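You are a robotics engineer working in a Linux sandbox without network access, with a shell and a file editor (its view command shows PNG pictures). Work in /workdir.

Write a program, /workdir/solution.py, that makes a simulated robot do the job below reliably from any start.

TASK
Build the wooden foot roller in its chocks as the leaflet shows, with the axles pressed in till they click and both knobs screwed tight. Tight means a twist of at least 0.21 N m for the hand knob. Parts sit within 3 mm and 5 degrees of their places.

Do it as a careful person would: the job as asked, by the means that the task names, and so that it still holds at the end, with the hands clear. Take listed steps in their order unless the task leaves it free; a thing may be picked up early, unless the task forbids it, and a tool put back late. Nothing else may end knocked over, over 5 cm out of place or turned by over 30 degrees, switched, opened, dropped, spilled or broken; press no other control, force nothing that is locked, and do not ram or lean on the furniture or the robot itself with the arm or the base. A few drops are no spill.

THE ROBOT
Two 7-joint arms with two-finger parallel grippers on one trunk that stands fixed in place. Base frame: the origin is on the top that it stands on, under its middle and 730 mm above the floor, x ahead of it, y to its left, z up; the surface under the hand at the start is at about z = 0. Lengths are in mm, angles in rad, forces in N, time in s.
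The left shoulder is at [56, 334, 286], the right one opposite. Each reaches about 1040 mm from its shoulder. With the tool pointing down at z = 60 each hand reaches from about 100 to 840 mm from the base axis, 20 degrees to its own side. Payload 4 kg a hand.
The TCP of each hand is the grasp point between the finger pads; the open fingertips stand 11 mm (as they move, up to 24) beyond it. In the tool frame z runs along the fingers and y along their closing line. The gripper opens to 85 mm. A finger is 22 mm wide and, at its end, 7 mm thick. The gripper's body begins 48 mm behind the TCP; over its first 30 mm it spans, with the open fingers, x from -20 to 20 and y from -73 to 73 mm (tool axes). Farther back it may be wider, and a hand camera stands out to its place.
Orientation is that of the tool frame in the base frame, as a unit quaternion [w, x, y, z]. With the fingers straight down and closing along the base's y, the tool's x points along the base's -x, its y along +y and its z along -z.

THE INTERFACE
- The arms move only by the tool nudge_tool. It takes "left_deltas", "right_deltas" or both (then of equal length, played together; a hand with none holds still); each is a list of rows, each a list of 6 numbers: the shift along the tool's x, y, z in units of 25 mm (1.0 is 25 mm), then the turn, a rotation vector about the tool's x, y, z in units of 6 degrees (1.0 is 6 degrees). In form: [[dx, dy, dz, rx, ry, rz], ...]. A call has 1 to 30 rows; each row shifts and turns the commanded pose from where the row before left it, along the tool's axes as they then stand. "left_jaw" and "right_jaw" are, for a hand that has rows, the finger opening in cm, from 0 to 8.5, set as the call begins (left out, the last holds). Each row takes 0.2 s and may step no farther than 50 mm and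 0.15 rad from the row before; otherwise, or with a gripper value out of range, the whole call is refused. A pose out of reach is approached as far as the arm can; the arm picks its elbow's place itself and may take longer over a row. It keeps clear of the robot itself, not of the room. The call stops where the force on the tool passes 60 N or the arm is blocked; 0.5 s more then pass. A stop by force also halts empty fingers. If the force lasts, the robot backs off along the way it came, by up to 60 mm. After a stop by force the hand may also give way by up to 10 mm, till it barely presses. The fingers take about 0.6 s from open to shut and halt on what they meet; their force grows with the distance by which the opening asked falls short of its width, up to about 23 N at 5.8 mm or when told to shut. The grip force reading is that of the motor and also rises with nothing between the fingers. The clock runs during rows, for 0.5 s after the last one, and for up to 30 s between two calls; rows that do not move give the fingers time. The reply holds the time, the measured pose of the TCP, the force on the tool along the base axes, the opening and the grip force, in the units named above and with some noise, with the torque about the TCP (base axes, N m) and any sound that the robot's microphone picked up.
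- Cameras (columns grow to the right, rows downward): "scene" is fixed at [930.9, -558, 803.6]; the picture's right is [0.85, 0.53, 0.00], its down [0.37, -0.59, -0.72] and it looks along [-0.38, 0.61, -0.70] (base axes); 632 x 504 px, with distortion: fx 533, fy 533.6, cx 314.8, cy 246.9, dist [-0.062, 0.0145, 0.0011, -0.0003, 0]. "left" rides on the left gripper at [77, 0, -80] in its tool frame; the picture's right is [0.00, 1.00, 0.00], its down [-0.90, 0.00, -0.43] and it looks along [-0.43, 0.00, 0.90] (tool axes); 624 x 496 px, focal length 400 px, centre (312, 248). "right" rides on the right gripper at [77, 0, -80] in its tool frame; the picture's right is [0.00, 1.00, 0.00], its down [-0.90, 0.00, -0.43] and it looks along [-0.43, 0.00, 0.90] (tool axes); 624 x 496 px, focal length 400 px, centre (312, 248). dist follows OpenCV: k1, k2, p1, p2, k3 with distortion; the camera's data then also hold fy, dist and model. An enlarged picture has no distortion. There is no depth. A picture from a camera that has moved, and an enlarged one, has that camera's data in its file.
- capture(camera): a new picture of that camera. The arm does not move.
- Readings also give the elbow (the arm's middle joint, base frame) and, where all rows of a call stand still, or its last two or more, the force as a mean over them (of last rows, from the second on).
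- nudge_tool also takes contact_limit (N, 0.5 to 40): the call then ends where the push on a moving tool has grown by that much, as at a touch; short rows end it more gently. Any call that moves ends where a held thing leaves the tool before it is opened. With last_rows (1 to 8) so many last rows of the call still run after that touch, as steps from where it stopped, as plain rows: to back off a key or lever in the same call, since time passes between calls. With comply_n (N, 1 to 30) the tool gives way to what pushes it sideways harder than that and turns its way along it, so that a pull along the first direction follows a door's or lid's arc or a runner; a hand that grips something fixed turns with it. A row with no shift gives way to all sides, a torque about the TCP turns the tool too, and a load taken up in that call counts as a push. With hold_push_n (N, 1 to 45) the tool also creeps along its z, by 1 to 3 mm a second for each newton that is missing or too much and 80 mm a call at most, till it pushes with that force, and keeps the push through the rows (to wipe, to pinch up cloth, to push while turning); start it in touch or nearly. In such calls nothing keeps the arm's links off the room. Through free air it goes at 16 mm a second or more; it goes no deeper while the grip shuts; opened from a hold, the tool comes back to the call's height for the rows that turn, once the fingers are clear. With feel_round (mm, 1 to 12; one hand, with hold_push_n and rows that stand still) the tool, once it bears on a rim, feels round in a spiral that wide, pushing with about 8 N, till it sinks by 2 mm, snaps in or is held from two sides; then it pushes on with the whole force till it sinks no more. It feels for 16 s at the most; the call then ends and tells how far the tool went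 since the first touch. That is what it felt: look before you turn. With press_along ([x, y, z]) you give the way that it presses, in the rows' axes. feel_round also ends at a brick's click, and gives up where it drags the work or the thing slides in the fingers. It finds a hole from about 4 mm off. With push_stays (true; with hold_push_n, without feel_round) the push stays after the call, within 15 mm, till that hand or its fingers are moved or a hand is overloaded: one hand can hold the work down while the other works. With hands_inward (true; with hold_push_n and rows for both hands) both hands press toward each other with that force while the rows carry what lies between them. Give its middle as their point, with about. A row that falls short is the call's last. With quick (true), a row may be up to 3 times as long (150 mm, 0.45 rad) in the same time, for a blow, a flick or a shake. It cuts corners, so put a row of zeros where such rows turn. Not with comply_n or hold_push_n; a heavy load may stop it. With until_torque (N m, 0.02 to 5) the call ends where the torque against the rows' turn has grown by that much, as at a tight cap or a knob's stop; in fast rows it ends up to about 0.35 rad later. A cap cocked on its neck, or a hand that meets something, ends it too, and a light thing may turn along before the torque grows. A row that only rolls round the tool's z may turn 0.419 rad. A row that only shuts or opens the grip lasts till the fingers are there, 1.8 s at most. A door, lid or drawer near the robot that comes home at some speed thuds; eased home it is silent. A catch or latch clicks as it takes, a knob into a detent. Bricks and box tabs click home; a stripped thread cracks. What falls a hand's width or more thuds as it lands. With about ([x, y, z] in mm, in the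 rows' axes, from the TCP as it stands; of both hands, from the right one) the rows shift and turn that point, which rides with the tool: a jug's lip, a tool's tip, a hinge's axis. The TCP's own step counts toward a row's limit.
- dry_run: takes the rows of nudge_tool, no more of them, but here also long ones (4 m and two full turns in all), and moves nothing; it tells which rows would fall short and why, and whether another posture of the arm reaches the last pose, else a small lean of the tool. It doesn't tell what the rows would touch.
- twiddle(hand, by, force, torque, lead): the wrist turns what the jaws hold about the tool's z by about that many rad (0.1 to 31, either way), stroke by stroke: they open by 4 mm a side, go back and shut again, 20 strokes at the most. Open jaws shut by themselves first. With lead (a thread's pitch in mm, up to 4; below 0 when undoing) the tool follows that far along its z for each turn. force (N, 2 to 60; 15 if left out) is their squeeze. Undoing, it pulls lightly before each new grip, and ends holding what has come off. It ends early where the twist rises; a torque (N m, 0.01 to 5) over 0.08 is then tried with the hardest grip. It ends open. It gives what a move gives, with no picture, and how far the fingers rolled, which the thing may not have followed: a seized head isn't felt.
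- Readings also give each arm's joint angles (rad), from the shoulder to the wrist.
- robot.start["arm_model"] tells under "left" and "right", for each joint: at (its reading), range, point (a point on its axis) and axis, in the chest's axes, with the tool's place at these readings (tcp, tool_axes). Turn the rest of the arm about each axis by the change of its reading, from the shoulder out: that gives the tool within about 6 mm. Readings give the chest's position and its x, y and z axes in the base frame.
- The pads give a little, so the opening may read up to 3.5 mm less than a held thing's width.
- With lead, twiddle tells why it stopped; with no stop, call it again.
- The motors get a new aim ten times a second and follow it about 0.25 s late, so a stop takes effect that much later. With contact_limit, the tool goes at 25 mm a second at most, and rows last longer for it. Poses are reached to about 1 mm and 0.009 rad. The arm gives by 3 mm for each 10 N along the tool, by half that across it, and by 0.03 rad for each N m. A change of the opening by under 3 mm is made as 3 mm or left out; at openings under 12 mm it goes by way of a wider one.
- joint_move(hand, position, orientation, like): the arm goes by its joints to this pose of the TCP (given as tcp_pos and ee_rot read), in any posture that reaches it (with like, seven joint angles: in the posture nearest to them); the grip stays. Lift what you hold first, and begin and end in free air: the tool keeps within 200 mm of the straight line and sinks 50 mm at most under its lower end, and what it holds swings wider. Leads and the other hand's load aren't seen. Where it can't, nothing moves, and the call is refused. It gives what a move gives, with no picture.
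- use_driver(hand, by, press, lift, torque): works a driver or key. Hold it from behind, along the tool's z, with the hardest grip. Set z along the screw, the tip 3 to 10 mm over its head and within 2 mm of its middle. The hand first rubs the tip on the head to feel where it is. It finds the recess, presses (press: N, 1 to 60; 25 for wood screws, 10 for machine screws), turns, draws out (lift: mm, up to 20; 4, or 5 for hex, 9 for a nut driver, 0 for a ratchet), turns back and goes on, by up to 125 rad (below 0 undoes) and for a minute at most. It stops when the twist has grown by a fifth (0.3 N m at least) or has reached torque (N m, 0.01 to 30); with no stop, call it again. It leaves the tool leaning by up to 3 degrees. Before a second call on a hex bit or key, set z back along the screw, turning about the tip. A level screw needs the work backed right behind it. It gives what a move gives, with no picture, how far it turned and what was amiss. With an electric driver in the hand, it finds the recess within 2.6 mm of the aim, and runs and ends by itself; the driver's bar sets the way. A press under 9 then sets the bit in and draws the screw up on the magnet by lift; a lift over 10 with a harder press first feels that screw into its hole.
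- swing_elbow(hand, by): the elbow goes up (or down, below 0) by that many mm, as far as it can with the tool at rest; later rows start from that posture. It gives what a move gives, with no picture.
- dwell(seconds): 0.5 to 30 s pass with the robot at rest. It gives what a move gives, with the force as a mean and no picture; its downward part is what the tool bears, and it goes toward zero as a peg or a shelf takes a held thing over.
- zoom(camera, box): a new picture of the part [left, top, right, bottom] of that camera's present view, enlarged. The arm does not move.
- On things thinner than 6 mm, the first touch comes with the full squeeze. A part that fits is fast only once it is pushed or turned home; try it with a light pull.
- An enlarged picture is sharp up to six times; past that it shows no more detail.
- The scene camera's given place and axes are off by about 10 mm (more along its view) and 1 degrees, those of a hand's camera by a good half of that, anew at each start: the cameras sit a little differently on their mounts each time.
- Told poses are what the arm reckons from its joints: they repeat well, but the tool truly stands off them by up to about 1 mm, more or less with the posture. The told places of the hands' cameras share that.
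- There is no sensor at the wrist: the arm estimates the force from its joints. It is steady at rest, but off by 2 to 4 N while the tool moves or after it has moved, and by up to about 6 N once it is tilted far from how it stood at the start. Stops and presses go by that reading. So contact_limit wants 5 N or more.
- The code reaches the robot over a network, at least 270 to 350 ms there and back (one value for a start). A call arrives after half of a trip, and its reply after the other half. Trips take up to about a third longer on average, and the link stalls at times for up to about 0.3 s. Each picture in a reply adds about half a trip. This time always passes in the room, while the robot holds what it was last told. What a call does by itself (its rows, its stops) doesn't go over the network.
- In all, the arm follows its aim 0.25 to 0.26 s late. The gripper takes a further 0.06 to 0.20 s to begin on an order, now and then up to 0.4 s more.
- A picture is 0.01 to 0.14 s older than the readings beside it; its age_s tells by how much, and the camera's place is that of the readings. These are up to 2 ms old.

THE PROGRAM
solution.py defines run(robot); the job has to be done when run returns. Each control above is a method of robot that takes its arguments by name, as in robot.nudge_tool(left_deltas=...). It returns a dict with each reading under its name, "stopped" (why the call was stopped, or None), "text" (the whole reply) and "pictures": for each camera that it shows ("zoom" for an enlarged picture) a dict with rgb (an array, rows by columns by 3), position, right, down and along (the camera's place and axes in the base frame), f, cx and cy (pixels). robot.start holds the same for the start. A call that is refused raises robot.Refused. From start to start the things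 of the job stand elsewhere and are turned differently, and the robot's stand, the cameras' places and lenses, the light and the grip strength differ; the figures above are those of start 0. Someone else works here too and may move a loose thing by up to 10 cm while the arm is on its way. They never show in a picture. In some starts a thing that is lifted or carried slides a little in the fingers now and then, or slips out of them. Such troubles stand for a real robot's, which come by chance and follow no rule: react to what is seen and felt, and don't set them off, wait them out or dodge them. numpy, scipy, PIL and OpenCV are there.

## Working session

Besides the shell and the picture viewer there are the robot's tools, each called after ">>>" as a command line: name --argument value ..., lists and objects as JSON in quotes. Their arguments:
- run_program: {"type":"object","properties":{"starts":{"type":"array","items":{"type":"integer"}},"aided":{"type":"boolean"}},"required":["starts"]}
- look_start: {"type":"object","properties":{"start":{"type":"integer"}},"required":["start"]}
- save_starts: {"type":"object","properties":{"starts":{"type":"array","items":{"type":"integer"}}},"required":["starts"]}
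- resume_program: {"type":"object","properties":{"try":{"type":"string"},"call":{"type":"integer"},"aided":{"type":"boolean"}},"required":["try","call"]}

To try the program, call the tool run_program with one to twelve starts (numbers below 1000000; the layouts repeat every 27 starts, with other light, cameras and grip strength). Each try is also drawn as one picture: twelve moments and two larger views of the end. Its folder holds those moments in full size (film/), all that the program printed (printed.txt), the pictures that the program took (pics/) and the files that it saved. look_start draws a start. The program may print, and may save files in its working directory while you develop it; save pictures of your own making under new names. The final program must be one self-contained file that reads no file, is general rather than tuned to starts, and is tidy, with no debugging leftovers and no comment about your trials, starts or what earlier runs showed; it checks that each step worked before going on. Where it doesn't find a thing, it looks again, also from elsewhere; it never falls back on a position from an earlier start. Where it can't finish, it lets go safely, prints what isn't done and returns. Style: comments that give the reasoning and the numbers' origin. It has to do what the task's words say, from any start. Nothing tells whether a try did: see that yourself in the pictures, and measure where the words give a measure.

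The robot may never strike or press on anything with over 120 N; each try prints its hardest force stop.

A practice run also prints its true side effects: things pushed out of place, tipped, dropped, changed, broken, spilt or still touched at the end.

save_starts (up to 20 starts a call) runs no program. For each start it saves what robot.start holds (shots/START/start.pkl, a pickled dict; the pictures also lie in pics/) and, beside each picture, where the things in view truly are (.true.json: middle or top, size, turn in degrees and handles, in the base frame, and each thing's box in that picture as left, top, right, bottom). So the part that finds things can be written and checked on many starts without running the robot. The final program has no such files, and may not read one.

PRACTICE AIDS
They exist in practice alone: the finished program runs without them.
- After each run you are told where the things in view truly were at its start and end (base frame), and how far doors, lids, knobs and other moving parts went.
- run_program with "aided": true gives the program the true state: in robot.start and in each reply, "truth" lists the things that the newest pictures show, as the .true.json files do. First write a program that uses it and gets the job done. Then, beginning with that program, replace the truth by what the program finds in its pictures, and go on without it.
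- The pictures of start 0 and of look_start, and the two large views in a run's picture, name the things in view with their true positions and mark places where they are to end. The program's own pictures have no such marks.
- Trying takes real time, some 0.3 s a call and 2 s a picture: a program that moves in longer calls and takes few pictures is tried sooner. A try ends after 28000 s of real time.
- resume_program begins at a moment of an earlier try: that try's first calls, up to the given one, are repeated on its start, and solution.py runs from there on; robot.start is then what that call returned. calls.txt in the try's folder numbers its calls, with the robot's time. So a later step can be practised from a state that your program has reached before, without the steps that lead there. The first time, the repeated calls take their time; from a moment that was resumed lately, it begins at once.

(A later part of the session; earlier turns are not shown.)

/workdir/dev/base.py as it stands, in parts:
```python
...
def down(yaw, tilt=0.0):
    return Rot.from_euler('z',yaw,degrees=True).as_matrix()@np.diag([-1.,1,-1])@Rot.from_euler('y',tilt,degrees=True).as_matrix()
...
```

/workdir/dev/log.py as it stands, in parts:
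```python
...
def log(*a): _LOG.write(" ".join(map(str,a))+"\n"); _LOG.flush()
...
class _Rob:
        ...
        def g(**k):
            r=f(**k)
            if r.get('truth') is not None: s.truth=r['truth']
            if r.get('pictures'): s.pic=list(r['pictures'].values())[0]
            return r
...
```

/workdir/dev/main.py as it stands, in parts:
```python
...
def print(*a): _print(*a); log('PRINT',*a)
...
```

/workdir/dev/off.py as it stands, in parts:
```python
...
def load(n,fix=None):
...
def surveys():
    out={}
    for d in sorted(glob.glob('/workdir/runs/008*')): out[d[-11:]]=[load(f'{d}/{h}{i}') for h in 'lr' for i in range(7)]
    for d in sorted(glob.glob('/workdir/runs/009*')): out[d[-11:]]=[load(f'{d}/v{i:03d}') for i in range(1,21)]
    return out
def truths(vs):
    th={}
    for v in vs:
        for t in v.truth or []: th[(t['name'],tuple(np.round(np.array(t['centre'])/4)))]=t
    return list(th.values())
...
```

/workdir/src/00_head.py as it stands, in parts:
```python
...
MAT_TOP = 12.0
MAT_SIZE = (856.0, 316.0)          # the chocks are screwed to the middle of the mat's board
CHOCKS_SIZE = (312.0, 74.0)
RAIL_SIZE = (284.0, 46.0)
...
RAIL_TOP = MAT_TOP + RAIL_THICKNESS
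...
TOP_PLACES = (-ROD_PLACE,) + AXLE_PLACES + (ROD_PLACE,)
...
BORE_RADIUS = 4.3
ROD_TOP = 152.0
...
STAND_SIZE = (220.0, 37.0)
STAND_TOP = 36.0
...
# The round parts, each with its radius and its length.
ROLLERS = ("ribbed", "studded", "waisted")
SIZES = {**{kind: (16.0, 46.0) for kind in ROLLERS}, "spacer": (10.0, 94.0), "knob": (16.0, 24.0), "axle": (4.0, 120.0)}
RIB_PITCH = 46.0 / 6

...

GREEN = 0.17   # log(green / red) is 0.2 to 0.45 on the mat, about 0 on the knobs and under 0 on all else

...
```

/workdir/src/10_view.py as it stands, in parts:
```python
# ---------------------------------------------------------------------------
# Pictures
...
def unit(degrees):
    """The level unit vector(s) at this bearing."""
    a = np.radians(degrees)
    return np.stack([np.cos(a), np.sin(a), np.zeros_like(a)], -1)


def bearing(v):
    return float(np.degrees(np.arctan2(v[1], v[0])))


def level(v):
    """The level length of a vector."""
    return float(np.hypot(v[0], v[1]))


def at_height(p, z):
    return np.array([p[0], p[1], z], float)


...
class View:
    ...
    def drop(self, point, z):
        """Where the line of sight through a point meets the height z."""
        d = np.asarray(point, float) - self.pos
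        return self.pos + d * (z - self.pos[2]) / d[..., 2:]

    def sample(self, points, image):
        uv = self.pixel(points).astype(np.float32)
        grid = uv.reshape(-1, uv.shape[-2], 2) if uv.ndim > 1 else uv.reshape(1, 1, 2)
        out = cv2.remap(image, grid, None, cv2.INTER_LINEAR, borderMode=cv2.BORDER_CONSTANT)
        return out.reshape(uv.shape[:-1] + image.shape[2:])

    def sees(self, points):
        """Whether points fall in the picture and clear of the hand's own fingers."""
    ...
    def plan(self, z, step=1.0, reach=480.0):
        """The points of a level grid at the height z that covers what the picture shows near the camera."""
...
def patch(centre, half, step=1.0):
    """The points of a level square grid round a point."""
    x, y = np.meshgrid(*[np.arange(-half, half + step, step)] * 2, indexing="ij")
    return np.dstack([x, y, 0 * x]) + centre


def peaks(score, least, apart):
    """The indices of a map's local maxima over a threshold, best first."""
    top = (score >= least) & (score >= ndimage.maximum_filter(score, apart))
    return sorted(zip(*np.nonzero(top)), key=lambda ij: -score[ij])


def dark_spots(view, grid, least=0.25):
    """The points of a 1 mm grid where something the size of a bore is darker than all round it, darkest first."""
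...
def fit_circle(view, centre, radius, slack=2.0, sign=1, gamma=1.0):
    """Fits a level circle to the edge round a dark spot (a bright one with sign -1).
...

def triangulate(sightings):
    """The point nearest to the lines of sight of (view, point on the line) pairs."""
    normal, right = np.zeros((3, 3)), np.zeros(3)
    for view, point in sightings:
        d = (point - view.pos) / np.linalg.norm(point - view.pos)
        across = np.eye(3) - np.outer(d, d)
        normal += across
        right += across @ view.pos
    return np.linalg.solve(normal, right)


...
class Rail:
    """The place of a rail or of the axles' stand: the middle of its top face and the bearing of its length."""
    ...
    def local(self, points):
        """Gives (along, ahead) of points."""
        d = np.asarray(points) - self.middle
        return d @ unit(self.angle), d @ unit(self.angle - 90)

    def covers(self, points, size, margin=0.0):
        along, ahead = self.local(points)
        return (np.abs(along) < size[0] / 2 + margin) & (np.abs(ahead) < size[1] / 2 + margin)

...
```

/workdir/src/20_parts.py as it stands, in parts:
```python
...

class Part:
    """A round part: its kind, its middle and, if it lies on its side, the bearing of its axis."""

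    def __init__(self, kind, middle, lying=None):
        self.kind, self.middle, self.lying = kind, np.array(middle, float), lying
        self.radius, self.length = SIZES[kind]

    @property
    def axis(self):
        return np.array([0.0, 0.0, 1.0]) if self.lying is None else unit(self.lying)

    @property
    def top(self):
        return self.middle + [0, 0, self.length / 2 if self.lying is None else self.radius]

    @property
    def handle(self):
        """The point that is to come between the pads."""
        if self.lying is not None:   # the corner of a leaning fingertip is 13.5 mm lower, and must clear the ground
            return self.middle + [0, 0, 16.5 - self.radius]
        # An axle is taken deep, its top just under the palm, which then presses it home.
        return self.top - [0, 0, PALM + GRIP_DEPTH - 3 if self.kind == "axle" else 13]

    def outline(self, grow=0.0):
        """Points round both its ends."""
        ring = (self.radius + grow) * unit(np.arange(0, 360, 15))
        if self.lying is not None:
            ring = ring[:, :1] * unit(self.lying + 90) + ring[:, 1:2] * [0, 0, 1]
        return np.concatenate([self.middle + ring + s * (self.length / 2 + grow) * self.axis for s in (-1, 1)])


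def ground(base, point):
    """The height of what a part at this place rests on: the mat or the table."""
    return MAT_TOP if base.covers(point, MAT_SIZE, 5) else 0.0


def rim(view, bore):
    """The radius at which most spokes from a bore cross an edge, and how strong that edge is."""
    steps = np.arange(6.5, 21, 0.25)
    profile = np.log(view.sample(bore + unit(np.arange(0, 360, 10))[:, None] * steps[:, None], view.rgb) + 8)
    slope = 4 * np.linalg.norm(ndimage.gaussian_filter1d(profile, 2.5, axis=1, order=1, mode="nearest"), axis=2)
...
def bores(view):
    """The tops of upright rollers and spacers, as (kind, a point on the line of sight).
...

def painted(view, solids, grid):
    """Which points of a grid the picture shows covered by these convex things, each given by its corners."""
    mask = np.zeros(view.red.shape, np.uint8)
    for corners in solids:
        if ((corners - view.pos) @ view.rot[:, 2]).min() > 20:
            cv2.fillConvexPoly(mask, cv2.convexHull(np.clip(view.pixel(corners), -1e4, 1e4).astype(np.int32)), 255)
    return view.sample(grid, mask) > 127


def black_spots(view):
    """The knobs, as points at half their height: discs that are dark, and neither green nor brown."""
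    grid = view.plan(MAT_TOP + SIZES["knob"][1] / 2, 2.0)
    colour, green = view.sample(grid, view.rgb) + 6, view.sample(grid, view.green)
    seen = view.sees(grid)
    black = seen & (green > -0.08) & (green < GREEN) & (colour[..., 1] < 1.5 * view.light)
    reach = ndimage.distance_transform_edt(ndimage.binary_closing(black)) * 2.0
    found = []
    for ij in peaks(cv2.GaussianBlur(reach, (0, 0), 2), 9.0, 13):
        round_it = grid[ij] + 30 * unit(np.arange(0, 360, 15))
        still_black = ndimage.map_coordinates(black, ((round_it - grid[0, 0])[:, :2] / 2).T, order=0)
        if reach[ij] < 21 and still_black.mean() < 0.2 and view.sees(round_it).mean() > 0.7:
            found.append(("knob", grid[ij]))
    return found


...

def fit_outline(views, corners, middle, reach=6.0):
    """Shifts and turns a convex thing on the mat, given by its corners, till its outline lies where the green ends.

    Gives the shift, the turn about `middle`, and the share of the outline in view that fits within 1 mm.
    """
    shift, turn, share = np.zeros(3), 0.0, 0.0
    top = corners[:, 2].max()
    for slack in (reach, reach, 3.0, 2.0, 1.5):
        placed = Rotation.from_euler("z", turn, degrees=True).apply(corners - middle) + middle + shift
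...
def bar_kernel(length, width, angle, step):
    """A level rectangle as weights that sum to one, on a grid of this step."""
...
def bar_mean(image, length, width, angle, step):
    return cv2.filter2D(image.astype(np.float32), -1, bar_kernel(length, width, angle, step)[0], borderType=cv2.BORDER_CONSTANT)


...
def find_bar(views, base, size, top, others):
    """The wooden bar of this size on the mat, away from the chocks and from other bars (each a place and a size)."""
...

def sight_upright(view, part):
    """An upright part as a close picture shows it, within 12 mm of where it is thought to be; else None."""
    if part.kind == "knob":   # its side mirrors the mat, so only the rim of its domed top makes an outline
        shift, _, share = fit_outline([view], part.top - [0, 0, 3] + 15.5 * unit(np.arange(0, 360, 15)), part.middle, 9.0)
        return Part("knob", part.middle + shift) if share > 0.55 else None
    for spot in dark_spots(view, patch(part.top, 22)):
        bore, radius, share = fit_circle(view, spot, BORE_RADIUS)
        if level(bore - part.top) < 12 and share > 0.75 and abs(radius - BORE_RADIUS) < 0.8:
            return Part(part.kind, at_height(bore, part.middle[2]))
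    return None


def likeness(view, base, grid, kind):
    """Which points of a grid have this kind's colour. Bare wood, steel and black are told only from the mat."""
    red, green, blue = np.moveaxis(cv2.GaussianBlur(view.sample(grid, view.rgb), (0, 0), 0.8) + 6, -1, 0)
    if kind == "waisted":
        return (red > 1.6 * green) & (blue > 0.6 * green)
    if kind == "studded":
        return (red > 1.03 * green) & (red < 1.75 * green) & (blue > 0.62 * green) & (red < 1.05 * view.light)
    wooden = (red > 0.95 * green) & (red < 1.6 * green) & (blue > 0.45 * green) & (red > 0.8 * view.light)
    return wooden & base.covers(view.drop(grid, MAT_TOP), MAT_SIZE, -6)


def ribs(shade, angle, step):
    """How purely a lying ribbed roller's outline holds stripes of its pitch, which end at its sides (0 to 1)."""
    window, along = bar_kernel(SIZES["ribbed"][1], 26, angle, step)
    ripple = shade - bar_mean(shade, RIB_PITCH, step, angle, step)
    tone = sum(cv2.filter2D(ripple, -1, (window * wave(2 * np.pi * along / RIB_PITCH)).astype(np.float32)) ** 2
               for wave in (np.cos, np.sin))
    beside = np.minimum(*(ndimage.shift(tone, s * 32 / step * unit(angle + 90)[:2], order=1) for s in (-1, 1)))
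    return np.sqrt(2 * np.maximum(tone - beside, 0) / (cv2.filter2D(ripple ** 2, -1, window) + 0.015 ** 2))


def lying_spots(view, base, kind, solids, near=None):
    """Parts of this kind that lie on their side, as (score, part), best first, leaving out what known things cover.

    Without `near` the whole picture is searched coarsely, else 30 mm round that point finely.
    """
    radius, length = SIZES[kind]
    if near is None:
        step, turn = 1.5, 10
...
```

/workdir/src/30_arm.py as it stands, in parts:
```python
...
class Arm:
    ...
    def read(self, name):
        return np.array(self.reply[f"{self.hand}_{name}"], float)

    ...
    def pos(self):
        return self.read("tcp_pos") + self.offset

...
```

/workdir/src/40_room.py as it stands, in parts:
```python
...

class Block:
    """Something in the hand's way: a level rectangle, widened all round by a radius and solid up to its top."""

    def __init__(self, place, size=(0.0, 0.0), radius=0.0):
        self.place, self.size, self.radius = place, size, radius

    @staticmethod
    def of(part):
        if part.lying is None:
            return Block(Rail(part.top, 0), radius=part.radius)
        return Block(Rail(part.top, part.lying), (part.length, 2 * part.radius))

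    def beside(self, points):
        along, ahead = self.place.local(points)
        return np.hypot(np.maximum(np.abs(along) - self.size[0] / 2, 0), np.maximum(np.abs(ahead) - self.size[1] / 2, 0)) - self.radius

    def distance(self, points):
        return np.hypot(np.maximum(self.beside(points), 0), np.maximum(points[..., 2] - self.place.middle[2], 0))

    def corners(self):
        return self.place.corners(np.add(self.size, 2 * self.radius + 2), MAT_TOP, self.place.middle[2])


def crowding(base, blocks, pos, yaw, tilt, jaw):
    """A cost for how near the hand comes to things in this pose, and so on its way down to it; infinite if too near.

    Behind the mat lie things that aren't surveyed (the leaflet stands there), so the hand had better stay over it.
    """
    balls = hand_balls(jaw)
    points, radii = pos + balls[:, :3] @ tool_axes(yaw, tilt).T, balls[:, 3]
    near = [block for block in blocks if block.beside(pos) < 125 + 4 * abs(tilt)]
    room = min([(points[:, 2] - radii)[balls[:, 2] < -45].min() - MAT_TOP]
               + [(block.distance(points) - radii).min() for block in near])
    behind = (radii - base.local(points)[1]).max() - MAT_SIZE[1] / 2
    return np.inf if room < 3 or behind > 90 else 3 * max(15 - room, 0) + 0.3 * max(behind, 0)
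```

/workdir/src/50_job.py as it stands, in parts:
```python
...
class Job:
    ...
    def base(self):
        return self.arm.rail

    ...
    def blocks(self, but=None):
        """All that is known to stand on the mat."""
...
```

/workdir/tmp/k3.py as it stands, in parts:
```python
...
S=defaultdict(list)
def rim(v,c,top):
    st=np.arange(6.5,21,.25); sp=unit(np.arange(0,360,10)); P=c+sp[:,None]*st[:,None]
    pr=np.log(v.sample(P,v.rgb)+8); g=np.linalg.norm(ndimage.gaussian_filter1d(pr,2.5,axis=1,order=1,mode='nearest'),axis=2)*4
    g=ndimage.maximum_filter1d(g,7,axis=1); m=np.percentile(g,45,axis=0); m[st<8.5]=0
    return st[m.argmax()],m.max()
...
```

```bash
cd /workdir && cp -r src tmp/src_v1 && python3 - <<'E'
import re
def sub(path,old,new,count=1):
    s=open(path).read(); assert old in s,(path,old[:60]); open(path,'w').write(s.replace(old,new,count))
def between(path,a,b,new):
    s=open(path).read(); i=s.index(a); j=s.index(b,i) if b else len(s); open(path,'w').write(s[:i]+new+s[j:])
H,V,P,A,R,J=[f'src/{n}.py' for n in('00_head','10_view','20_parts','30_arm','40_room','50_job')]
sub(H,'''ROLLERS = ("ribbed", "studded", "waisted")
SIZES = {**{kind: (16.0, 46.0) for kind in ROLLERS}, "spacer": (10.0, 94.0), "knob": (16.0, 24.0), "axle": (4.0, 120.0)}
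''','''SIZES = {"ribbed": (16.0, 46.0), "studded": (16.0, 46.0), "waisted": (16.0, 46.0), "spacer": (10.0, 94.0),
         "knob": (16.0, 24.0), "axle": (4.0, 120.0)}
ONE_WAY_UP = ("knob", "axle")      # a knob's top is domed, an axle's tapered; the others fit either way
''')
sub(H,'GREEN = 0.17 ','UP = np.array([0.0, 0.0, 1.0])\nGREEN = 0.17 ')
between(V,'def triangulate','# ------','')
between(P,'class Part:','def rim(','''class Part:
    """A round part: its kind, its middle and its axis, which points to the end that belongs on top."""

    def __init__(self, kind, middle, axis=UP):
        self.kind, self.middle, self.axis = kind, np.array(middle, float), axis
        self.radius, self.length = SIZES[kind]

    @property
    def upright(self):
        return self.axis[2] > 0.5

    @property
    def lying(self):
        return abs(self.axis[2]) < 0.5

    @property
    def top(self):
        return self.middle + UP * (self.radius if self.lying else self.length / 2)

    def spine(self):
        """Points along its axis, from end to end."""
        return self.middle + np.linspace(-0.5, 0.5, 13)[:, None] * self.length * self.axis


class Block:
    """Something solid: a level rectangle, widened all round by a radius and filled up to its top."""

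    def __init__(self, place, size=(0.0, 0.0), radius=0.0):
        self.place, self.size, self.radius, self.top = place, size, radius, place.middle[2]

    @staticmethod
    def of(part):
        if part.lying:
            return Block(Rail(part.top, bearing(part.axis)), (part.length, 2 * part.radius))
        return Block(Rail(part.top, 0), radius=part.radius)

    def beside(self, points):
        along, ahead = np.abs(self.place.local(points))
        return np.hypot(np.maximum(along - self.size[0] / 2, 0), np.maximum(ahead - self.size[1] / 2, 0)) - self.radius

    def distance(self, points):
        return np.hypot(np.maximum(self.beside(points), 0), np.maximum(points[..., 2] - self.top, 0))

    def corners(self):
        return self.place.corners(np.add(self.size, 2 * self.radius + 2), MAT_TOP, self.top)


class Ground:
    """What a loose part may rest on: the table, the mat round the base rail, and the flat-topped bars on it."""

    def __init__(self, base, bars):
        self.base, self.bars = base, bars
        self.levels = sorted({0.0, MAT_TOP} | {bar.top for bar in bars})

    def height(self, points, margin=0.0):
        mat = MAT_TOP * self.base.covers(points, MAT_SIZE, 5)
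        return np.max([mat] + [bar.top * (bar.beside(points) <= margin) for bar in self.bars], 0)

    def is_flat_under(self, part):
        """Whether a lying part lies level, and doesn't lean on an edge."""
        return np.ptp(self.height(part.spine(), part.radius / 3)) == 0


''')
between(P,'def black_spots','def fit_outline','''def likeness(view, ground, grid, kind):
    """How like this kind's colour each point of a grid is, from 0 to 1. The limits lie between measured colours."""
    red, green, blue = np.moveaxis(cv2.GaussianBlur(view.sample(grid, view.rgb), (0, 0), 0.8) + 6, -1, 0)
    if kind == "waisted":
        like = (red > 1.6 * green) & (blue > 0.6 * green)
    elif kind == "studded":
        like = (red > 1.03 * green) & (red < 1.75 * green) & (blue > 0.62 * green) & (red < 1.05 * view.light)
    elif kind == "knob":
        like = (red < 1.1 * green) & (red > 0.85 * green) & (green < 1.5 * view.light)
    elif kind == "axle":
        like = (red < 1.13 * green) & (red > 0.88 * green) & (blue > 0.89 * green) & (blue > 0.9 * view.light)
    else:   # bare wood is told only from the mat; before the table or a bar it counts as a half
        on_mat = ground.base.covers(view.drop(grid, MAT_TOP), MAT_SIZE, -6) & ~painted(view, ground.bars, grid)
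        like = (red > 0.95 * green) & (red < 1.6 * green) & (blue > 0.45 * green) & (red > 0.8 * view.light)
        like = like * np.where(on_mat, 1.0, 0.5)
    return (like * view.sees(grid)).astype(np.float32)


def black_spots(view, ground):
    """The knobs, as points at half their height: blots of their size that are dark, and neither green nor brown."""
    grid = view.plan(MAT_TOP + SIZES["knob"][1] / 2, 2.0)
    black = likeness(view, ground, grid, "knob") > 0
    reach = ndimage.distance_transform_edt(ndimage.binary_closing(black)) * 2.0
    found = []
    for ij in peaks(cv2.GaussianBlur(reach, (0, 0), 2), 8.0, 13):
        round_it = grid[ij] + max(30, 1.5 * reach[ij]) * unit(np.arange(0, 360, 15))
        still_black = ndimage.map_coordinates(black, ((round_it - grid[0, 0])[:, :2] / 2).T, order=0)
        if reach[ij] < 27 and still_black.mean() < 0.2 and view.sees(round_it).mean() > 0.7:
            found.append(("knob", grid[ij]))
    return found


def agreed_parts(views, ground, sightings, tolerance):
    """Upright parts that two views or more show at the same place, from (view, kind, point on the line of sight).

    The point is a part's top, or a knob's middle; its height follows from what the part stands on.
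    """
    parts, sightings = [], list(sightings)
    while sightings:
        best = [], None, None
        for (view, kind, point), floor in itertools.product(sightings, ground.levels):
            length = SIZES[kind][1]
            z = floor + (length / 2 if kind == "knob" else length)
            place = view.drop(point, z)
            if ground.height(place) == floor:
                near = [s for s in sightings if SIZES[s[1]] == SIZES[kind] and level(s[0].drop(s[2], z) - place) < tolerance]
                if len(near) > len(best[0]):
                    best = near, z, floor + length / 2
        near, z, half = best
        if len(near) < 2:
            break
        sightings = [s for s in sightings if not any(s is used for used in near)]
        kinds, place = [kind for _, kind, _ in near], np.median([v.drop(p, z) for v, _, p in near], 0)
        # A real part shows in every view that looks steeply down on it; a lying roller's end fools only a few.
        steep = sum(v.sees(place + 9 * unit(np.arange(0, 360, 45))).all() and level(v.pos - place) < 0.75 * (v.pos[2] - z)
                    for v in views)
        if len(near) >= min(0.75 * steep, 5) and all(level(place - part.middle) > 20 for part in parts):
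            parts.append(Part(max(kinds, key=kinds.count), at_height(place, half)))
    return parts


def upright_parts(views, ground):
    """The loose rollers and spacers that stand, and the knobs however they rest; not what sits on an axle or a rod."""
    parts = (agreed_parts(views, ground, [(v, *found) for v in views for found in bores(v)], 3.5)
             + agreed_parts(views, ground, [(v, *found) for v in views for found in black_spots(v, ground)], 7.0))
    return [part for part in parts if all(level(part.middle - ground.base.point(place)) > 10 for place in TOP_PLACES)]


''')
sub(P,'''def painted(view, solids, grid):
    """Which points of a grid the picture shows covered by these convex things, each given by its corners."""
    mask = np.zeros(view.red.shape, np.uint8)
    for corners in solids:
''','''def painted(view, blocks, grid):
    """Which points of a grid the picture shows covered by these blocks."""
    mask = np.zeros(view.red.shape, np.uint8)
    for corners in (block.corners() for block in blocks):
''')
between(P,'def sight_upright','','''def sight_upright(view, part):
    """An upright roller or spacer as a close picture shows it, within 12 mm of where it is thought to be; else None."""
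    for spot in dark_spots(view, patch(part.top, 22)):
        bore, radius, share = fit_circle(view, spot, BORE_RADIUS)
        if level(bore - part.top) < 12 and share > 0.75 and abs(radius - BORE_RADIUS) < 0.8:
            return Part(part.kind, at_height(bore, part.middle[2]))
    return None


def ribs(shade, angle, step):
    """How purely (0 to 1) and how strongly a lying ribbed roller's outline holds stripes that end at its sides."""
    window, along = bar_kernel(SIZES["ribbed"][1], 26, angle, step)
    ripple = shade - bar_mean(shade, RIB_PITCH, step, angle, step)
    tone = sum(cv2.filter2D(ripple, -1, (window * wave(2 * np.pi * along / RIB_PITCH)).astype(np.float32)) ** 2
               for wave in (np.cos, np.sin))
    beside = np.minimum(*(ndimage.shift(tone, s * 32 / step * unit(angle + 90)[:2], order=1) for s in (-1, 1)))
    return np.sqrt(2 * np.maximum(tone - beside, 0) / (cv2.filter2D(ripple ** 2, -1, window) + 0.015 ** 2)), np.sqrt(tone)


def lying_spots(view, ground, kind, blocks, near=None):
    """Parts of this kind that lie on their side, as (score, part), best first, leaving out what the blocks cover.

    Without `near` the whole picture is searched coarsely, else 30 mm round that point finely.
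    """
    radius, length = SIZES[kind]
    width = 5.0 if kind == "axle" else 2 * radius   # an axle's flanks mirror what it lies on
    if near is None:
        step, turn = 1.5, min(10, 500 / length)
        grid = view.plan(MAT_TOP + radius, step, 250)
    else:
        step, turn = 1.0, min(3, 150 / length)
        grid = patch(near, length / 2 + 60)
    seen = view.sees(grid)
    free = seen & ~painted(view, blocks, grid)
    like = likeness(view, ground, grid, kind) * free
    shade = np.log(view.sample(grid, view.red) + 8)
    angles, scores, tones = np.arange(0, 180, turn), [], []
    area, wider = width * length, (width + 14) * (length + 14)
    for angle in angles:
        inside = bar_mean(like, length, width, angle, step)
        round_it = (bar_mean(np.maximum(like, ~seen), length + 14, width + 14, angle, step) * wider - inside * area) / (wider - area)
        scores.append(inside - round_it)
        if kind == "ribbed":
            tones.append(np.multiply(ribs(shade, angle, step), bar_mean(free, length, width, angle, step) > 0.8))
    if kind == "ribbed":   # before wood only its ribs show it, and they are strongest over its middle
        purity, strength = np.moveaxis(tones, 1, 0)
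        strongest = ndimage.maximum_filter(strength.max(0), int(40 / step)) + 1e-6
        scores = np.maximum(scores, np.minimum(purity, 0.7) * strength / strongest)
    best, best_angle = np.max(scores, 0), angles[np.argmax(scores, 0)]
    found = []
    for ij in peaks(best, 0.5, int(30 / step)):
        middle = view.drop(grid[ij], ground.height(grid[ij]) + radius)
        if ground.base.covers(middle, MAT_SIZE, 80) and (near is None or level(middle - near) < 30):
            found.append((float(best[ij]), Part(kind, middle, unit(best_angle[ij]))))
    return found


def lying_parts(views, ground, kind, blocks, count):
    """Up to so many lying parts of this kind: those on which most views agree best."""
    spots = [spot for view in views for spot in lying_spots(view, ground, kind, blocks)]

    def support(part):
        return sum(score - 0.45 for score, other in spots
                   if level(other.middle - part.middle) < 14 and abs(other.axis @ part.axis) > 0.9)

    parts = []
    for _, part in sorted(spots, key=lambda spot: -spot[0] - support(spot[1])):
        if support(part) > 0.15 and all(Block.of(other).beside(part.middle) > 0.8 * part.radius for other in parts):
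            parts.append(part)
    return parts[:count]


def pointed(view, ground, part):
    """A lying axle or knob with its axis turned to its top: its outline ends abruptly at the other, flat end."""
    along, across = np.mgrid[-8:8.1:0.25, -part.radius - 3:part.radius + 3.1:0.25]
    ends = []
    for way in (part.axis, -part.axis):
        grid = part.middle + (along[..., None] - part.length / 2) * way + across[..., None] * np.cross(UP, way)
        rise = ndimage.gaussian_filter1d(likeness(view, ground, grid, part.kind).sum(1), 3, order=1, mode="nearest")
        ends.append((rise.max(), along[rise.argmax(), 0], way))
    _, shift, way = max(ends, key=lambda end: end[0])
    return Part(part.kind, part.middle + shift * way, way)


def sight_lying(view, ground, part, blocks):
    """A lying part as a picture from straight above shows it, as (score, part); else (0, None)."""
    spots = lying_spots(view, ground, part.kind, blocks, part.middle)
    if not spots:
        return 0.0, None
    score, seen = spots[0]
    if part.kind in ONE_WAY_UP:
        return score, pointed(view, ground, seen)
    return score, Part(part.kind, seen.middle, seen.axis * np.copysign(1, seen.axis @ part.axis))


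def sight_knob(view, ground, part):
    """A knob from straight above: a rectangle if it lies, else a disc, with a black middle if it is upside down."""
    step, floor = 0.5, ground.height(part.middle)
    grid = patch(at_height(part.middle, floor + part.length - 3), 50, step)   # at the height of its dome's rim
    spokes = np.hypot(*np.mgrid[-46:47, -46:47]) * step
    disc, ring = spokes < 15.5, (spokes >= 15.5) & (spokes < 22.5)
    score = cv2.filter2D(likeness(view, ground, grid, "knob"), -1, (disc / disc.sum() - ring / ring.sum()).astype(np.float32))
    ij = np.unravel_index(score.argmax(), score.shape)
    as_lying, lying = sight_lying(view, ground, part, [])
    if score[ij] < max(as_lying, 0.6):
        return lying
    core, face = (np.median(view.sample(grid[ij] + r * unit(np.arange(0, 360, 30)), view.red)) for r in (2, 9))
    return Part("knob", at_height(grid[ij], floor + part.length / 2), UP if core > 0.6 * face else -UP)
''')
between(R,'class Block:','def crowding','')
sub(R,'''def crowding''','''def crowding''')
E
cat > tmp/v1.py <<'E'
import sys; sys.path.insert(0,'dev')
from off import *
def stock(vs):
    b=vs[0].rail; top=find_bar(vs,b,RAIL_SIZE,RAIL_TOP,[]); st=find_bar(vs,b,STAND_SIZE,STAND_TOP,[(top,RAIL_SIZE)] if top else [])
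    bars=[Block(Rail(at_height(b.middle,22),b.angle),CHOCKS_SIZE),Block(b,RAIL_SIZE)]+[Block(x,s) for x,s in((top,RAIL_SIZE),(st,STAND_SIZE)) if x]
    return Ground(b,bars)
def sets():
    out={k:v for k,v in surveys().items()}
    for d in('014_start27','014_start33'):
        vs=[load(x[:-4]) for x in sorted(glob.glob('runs/'+d+'/v*.pkl'))[:42]]; out[d]=[v for v in vs if v.d['tag']=='survey'][:30]
    out['014_36']=[load(x[:-4]) for x in sorted(glob.glob('runs/014_start36/v*.pkl'))[-30:]]
    for d in('28','29','39'): out['015_'+d]=[load(x[:-4]) for x in sorted(glob.glob('runs/015_start'+d+'/v*.pkl'))[-30:]]
    return out
if __name__=='__main__':
  for k,vs in sets().items():
    t0=time.time(); g=stock(vs); ps=upright_parts(vs,g); T=[t for t in truths(vs) if 'roller' in t['name'] or t['name']=='spacer']
    near=lambda p:min(T,key=lambda t:level(np.array(t['centre'])-p.middle)+50*(t['name'][:4]!=p.kind[:4]))
    err=lambda p:np.linalg.norm(np.array(near(p)['centre'])-p.middle)
    print(k,len(g.bars),'up',len(ps),'knobs',[p.middle.round().astype(int).tolist() for p in ps if p.kind=='knob'],'bad',[(p.kind,p.middle.round().tolist()) for p in ps if p.kind!='knob' and err(p)>4])
    bl=[Block.of(p) for p in ps]+[Block(Rail(g.base.point(s,0,ROD_TOP),0),radius=4) for s in(-122,122)]
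    need=collections.Counter(ribbed=4,studded=4,waisted=2,spacer=2,axle={'014_36':1,'015_28':2,'015_29':2,'015_39':1}.get(k,0))-collections.Counter(p.kind for p in ps)
    for kind,n in need.items():
        for p in lying_parts(vs,g,kind,bl,n):
            v=min((v for v in vs if v.sees(p.middle[None])[0]),key=lambda v:level(v.pos-p.middle)); sc,q=sight_lying(v,g,p,bl)
            e='' if kind=='axle' else f"err {level(np.array(near(p)['centre'])-p.middle):.0f} {q and level(np.array(near(p)['centre'])-q.middle):.0f} tilt {near(p)['tilt']}" if q else 'LOST'
            print('   ',kind,n,np.round(g.base.local(p.middle)),int(p.middle[2]),f'{bearing(p.axis):.0f}',f'sight {sc:.2f}',q and round(bearing(q.axis)),e,'' if g.is_flat_under(p) else 'leans')
    for p in ps:
        if p.kind=='knob':
            v=min((v for v in vs if v.sees(p.middle[None])[0]),key=lambda v:level(v.pos-p.middle)); q=sight_knob(v,g,p)
            if q is None or not q.upright: print('    knob',np.round(g.base.local(p.middle)),q and q.axis.round(1),'off',round(level(v.pos-p.middle)))
E
time python3 tmp/v1.py
```

```text
008_start27 4 up 12 knobs [[505, 354, 24], [587, 314, 24]] bad []
    ribbed 1 [147. -10.] 44 90 sight 0.00 None LOST leans
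    waisted 1 [-295. -193.] 16 0 sight 0.79 0 err 1 1 tilt 90 
008_start30 4 up 13 knobs [[476, 122, 24], [453, 249, 24]] bad []
    studded 1 [-353. -201.] 16 170 sight 0.80 174 err 2 2 tilt 90 
008_start32 4 up 13 knobs [[420, 133, 24], [397, 292, 24]] bad []
    ribbed 1 [133. -29.] 38 0 sight 0.00 None LOST leans
008_start33 4 up 13 knobs [[557, 232, 24], [447, 286, 24]] bad []
    ribbed 1 [-204. -202.] 16 170 sight 0.70 174 err 5 5 tilt 90 
008_start34 4 up 13 knobs [[625, 284, 24], [496, 295, 24]] bad []
    ribbed 1 [-278. -199.] 16 170 sight 0.70 174 err 4 5 tilt 90 
008_start47 4 up 13 knobs [[453, 347, 24], [495, 396, 24]] bad []
    waisted 1 [-61. 185.] 16 0 sight 0.73 0 err 1 4 tilt 90 leans
009_start28 4 up 14 knobs [[491, 138, 24], [491, 308, 24]] bad []
009_start29 4 up 14 knobs [[496, 249, 24], [442, 285, 24]] bad []
009_start40 4 up 14 knobs [[453, 352, 24], [589, 376, 24]] bad []
014_start27 4 up 12 knobs [[505, 354, 24], [584, 316, 24]] bad []
    ribbed 1 [-19. 201.] 16 0 sight 0.51 -3 err 7 6 tilt 90 
    waisted 1 [-294. -194.] 16 0 sight 0.79 0 err 1 1 tilt 90 
    knob [329. -28.] None off 47
014_start33 4 up 13 knobs [[444, 290, 24], [555, 235, 24]] bad []
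    ribbed 1 [-199. -205.] 16 170 sight 0.70 174 err 7 1 tilt 90 
014_36 4 up 14 knobs [[557, 327, 24], [484, 345, 24]] bad []
    axle 1 [-19. -85.] 32 42 sight 0.00 None  leans
015_28 4 up 9 knobs [[526, 242, 24], [518, 111, 24], [172, 151, 12]] bad []
    ribbed 2 [207.  85.] 28 50 sight 0.91 48 err 1 1 tilt 90 
    ribbed 2 [-121.   64.] 28 170 sight 0.00 None LOST leans
    studded 2 [138.  84.] 28 30 sight 0.78 30 err 1 2 tilt 90 
    studded 2 [170. -47.] 28 130 sight 0.71 129 err 2 2 tilt 106 leans
    waisted 1 [-108.  -98.] 44 40 sight 0.00 None LOST leans
    spacer 1 [-223.   -2.] 22 101 sight 0.00 None LOST 
    axle 2 [ -59. -112.] 32 179 sight 0.87 178  leans
    axle 2 [-86. -64.] 16 71 sight 0.68 71  
    knob [318.  -8.] None off 39
    knob [186. -15.] [0.1 1.  0. ] off 55
    knob [ 226. -362.] None off 216
015_29 4 up 12 knobs [[394, 276, 24], [422, 199, 24]] bad []
    studded 1 [194.  40.] 28 60 sight 0.82 63 err 2 2 tilt 90 
    waisted 1 [322.  41.] 28 110 sight 0.86 111 err 2 2 tilt 90 
    axle 2 [  1. -83.] 16 88 sight 0.00 None  leans
    axle 2 [-174. -213.] 4 92 sight 0.60 91  
    knob [ 251. -139.] [1.  0.1 0. ] off 12
    knob [ 174. -111.] [ 0.5 -0.9 -0. ] off 48
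015_39 4 up 8 knobs [[507, 224, 24], [529, 119, 24]] bad []
    ribbed 3 [266.   7.] 28 90 sight 0.89 87 err 2 2 tilt 90 
    ribbed 3 [193.  68.] 28 10 sight 0.87 15 err 3 3 tilt 90 
    ribbed 3 [-217.  108.] 28 150 sight 0.89 147 err 1 1 tilt 90 
    studded 2 [143.  82.] 28 40 sight 0.76 33 err 2 3 tilt 90 
    studded 2 [-223.   54.] 28 130 sight 0.00 None LOST 
    waisted 1 [113. -61.] 28 150 sight 0.00 None LOST leans
    axle 1 [  52. -225.] 4 88 sight 0.57 86  
real	4m16.081s
user	4m6.568s
sys	0m5.028s
```

```bash
cd /workdir && cat > dev/ed.py <<'E'
def sub(path,old,new,count=1):
    s=open(path).read(); assert old in s,(path,old[:60]); open(path,'w').write(s.replace(old,new,count))
def between(path,a,b,new):
    s=open(path).read(); i=s.index(a); j=s.index(b,i) if b else len(s); open(path,'w').write(s[:i]+new+s[j:])
H,V,P,A,R,J=[f'/workdir/src/{n}.py' for n in('00_head','10_view','20_parts','30_arm','40_room','50_job')]
E
PYTHONPATH=dev python3 - <<'E'
from ed import *
between(P,'    angles, scores, tones =','    best, best_angle','''    maybe = np.maximum(like, ~seen)
    angles, scores, tones = np.arange(0, 180, turn), [], []
    for angle in angles:
        inside = bar_mean(like, length, width, angle, step)
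        share = width * length / ((width + 14) * (length + 14))
        scores.append(inside - (bar_mean(maybe, length + 14, width + 14, angle, step) - share * inside) / (1 - share))
        if kind == "axle":   # the pale edge of a sheet runs on beyond the ends
            scores[-1] -= 3 * bar_mean(maybe, 1.4 * length, width, angle, step) - 3 * inside / 1.4
        if kind == "ribbed":
            tones.append(np.multiply(ribs(shade, angle, step), bar_mean(free, length, width, angle, step) > 0.8))
    if kind == "ribbed":   # before wood only its ribs show it, strongest over its middle; the bars' edges mimic them
        purity, strength = np.moveaxis(tones, 1, 0)
        strongest = ndimage.maximum_filter(strength.max(0), int(40 / step)) + 1e-6
        scores = np.maximum(scores, purity * strength / strongest - 0.15 * painted(view, ground.bars, grid))
''')
sub(P,'''    return [part for part in parts if all(level(part.middle - ground.base.point(place)) > 10 for place in TOP_PLACES)]''',
'''    return [part for part in parts if ground.is_near(part.middle)
            and all(level(part.middle - ground.base.point(place)) > 10 for place in TOP_PLACES)]''')
sub(P,'ground.base.covers(middle, MAT_SIZE, 80) and','ground.is_near(middle) and')
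sub(P,'''    def is_flat_under''','''    def is_near(self, point):
        """Whether a part may have got there from the mat. Farther off stand things that are none of the job's."""
        return self.base.covers(point, MAT_SIZE, 80)

    def is_flat_under''')
sub(P,'part.radius / 3)) == 0','part.radius / 4)) == 0')
s=open('tmp/v1.py').read()
s=s.replace("if v.sees(p.middle[None])[0])","if v.sees(p.middle+(p.length/2+14)*unit(np.arange(0,360,30))).all())")
s=s.replace("for k,vs in sets().items():","for k,vs in list(sets().items())[int(sys.argv[1])::2]:")
s=s.replace("print(k,len(g.bars),'up',len(ps),'knobs',[p.middle.round().astype(int).tolist() for p in ps if p.kind=='knob']","print(k,len(g.bars),'up',len(ps),'knobs',sum(p.kind=='knob' for p in ps)")
open('tmp/v1.py','w').write(s)
E
(OMP_NUM_THREADS=1 python3 tmp/v1.py 0 > tmp/o0 2>&1 & OMP_NUM_THREADS=1 python3 tmp/v1.py 1 > tmp/o1 2>&1; wait); cat tmp/o0 tmp/o1
```

```text
008_start30 4 up 13 knobs 2 bad []
    studded 1 [-353. -201.] 16 170 sight 0.80 174 err 2 2 tilt 90 
008_start33 4 up 13 knobs 2 bad []
    ribbed 1 [-204. -202.] 16 170 sight 0.83 177 err 5 4 tilt 90 
008_start47 4 up 13 knobs 2 bad []
    waisted 1 [-61. 185.] 16 0 sight 0.71 0 err 1 11 tilt 90 leans
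009_start29 4 up 14 knobs 2 bad []
014_start27 4 up 12 knobs 2 bad []
    ribbed 1 [-19. 201.] 16 0 sight 0.77 -3 err 7 7 tilt 90 
    waisted 1 [-294. -194.] 16 0 sight 0.79 0 err 1 1 tilt 90 
014_36 4 up 14 knobs 2 bad []
    axle 1 [-19. -85.] 32 42 sight 0.86 42  leans
015_29 4 up 12 knobs 2 bad []
    studded 1 [194.  40.] 28 60 sight 0.82 63 err 2 2 tilt 90 
    waisted 1 [322.  41.] 28 110 sight 0.86 111 err 2 2 tilt 90 
    axle 2 [  1. -83.] 16 88 sight 0.71 88  
    knob [ 251. -139.] [1.  0.1 0. ] off 12
    knob [ 174. -111.] [ 0.5 -0.9 -0. ] off 48
```

```bash
cd /workdir && sleep 45; cat tmp/o1; pgrep -f v1.py; free -m | head -2
```

```text
008_start30 4 up 13 knobs 2 bad []
    studded 1 [-353. -201.] 16 170 sight 0.80 174 err 2 2 tilt 90 
008_start33 4 up 13 knobs 2 bad []
    ribbed 1 [-204. -202.] 16 170 sight 0.83 177 err 5 4 tilt 90 
008_start47 4 up 13 knobs 2 bad []
    waisted 1 [-61. 185.] 16 0 sight 0.71 0 err 1 11 tilt 90 leans
009_start29 4 up 14 knobs 2 bad []
014_start27 4 up 12 knobs 2 bad []
    ribbed 1 [-19. 201.] 16 0 sight 0.77 -3 err 7 7 tilt 90 
    waisted 1 [-294. -194.] 16 0 sight 0.79 0 err 1 1 tilt 90 
014_36 4 up 14 knobs 2 bad []
    axle 1 [-19. -85.] 32 42 sight 0.86 42  leans
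015_29 4 up 12 knobs 2 bad []
    studded 1 [194.  40.] 28 60 sight 0.82 63 err 2 2 tilt 90 
    waisted 1 [322.  41.] 28 110 sight 0.86 111 err 2 2 tilt 90 
    axle 2 [  1. -83.] 16 88 sight 0.71 88  
    knob [ 251. -139.] [1.  0.1 0. ] off 12
    knob [ 174. -111.] [ 0.5 -0.9 -0. ] off 48
               total        used        free      shared  buff/cache   available
Mem:            3984         354        3616          13         231        3629
```

```bash
cd /workdir && python3 tmp/v1.py 0 2>&1 | tail -40
```

```text
008_start27 4 up 12 knobs 2 bad []
    waisted 1 [-295. -193.] 16 0 sight 0.79 0 err 1 1 tilt 90 
008_start32 4 up 13 knobs 2 bad []
008_start34 4 up 13 knobs 2 bad []
    ribbed 1 [-278. -199.] 16 170 sight 0.82 174 err 4 4 tilt 90 
009_start28 4 up 14 knobs 2 bad []
009_start40 4 up 14 knobs 2 bad []
014_start33 4 up 13 knobs 2 bad []
    ribbed 1 [-199. -205.] 16 170 sight 0.84 174 err 7 2 tilt 90 
015_28 4 up 8 knobs 2 bad []
    ribbed 2 [207.  85.] 28 50 sight 0.91 48 err 1 1 tilt 90 
    ribbed 2 [-121.   64.] 28 170 sight 0.77 174 err 1 3 tilt 90 leans
    studded 2 [138.  84.] 28 30 sight 0.85 30 err 1 1 tilt 90 
    studded 2 [170. -47.] 28 130 sight 0.71 129 err 2 2 tilt 106 leans
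    waisted 1 [-108.  -98.] 44 40 sight 0.91 42 err 2 1 tilt 90 leans
    spacer 1 [-223.   -2.] 22 101 sight 0.85 99 err 1 2 tilt 90 
    axle 2 [-86. -64.] 16 71 sight 0.81 71  
    axle 2 [ -59. -110.] 32 179 sight 0.55 179  leans
    knob [318.  -8.] [-1.   0.1  0. ] off 73
    knob [186. -15.] [0.1 1.  0. ] off 55
015_39 4 up 8 knobs 2 bad []
    ribbed 3 [266.   7.] 28 90 sight 0.89 87 err 2 2 tilt 90 
    ribbed 3 [193.  68.] 28 10 sight 0.87 15 err 3 3 tilt 90 
    ribbed 3 [-217.  108.] 28 150 sight 0.89 147 err 1 1 tilt 90 
    studded 2 [143.  82.] 28 40 sight 0.64 42 err 2 2 tilt 90 
    studded 2 [-223.   54.] 28 130 sight 0.76 129 err 1 0 tilt 90 
    waisted 1 [113. -61.] 28 150 sight 0.81 147 err 2 8 tilt 100 
```

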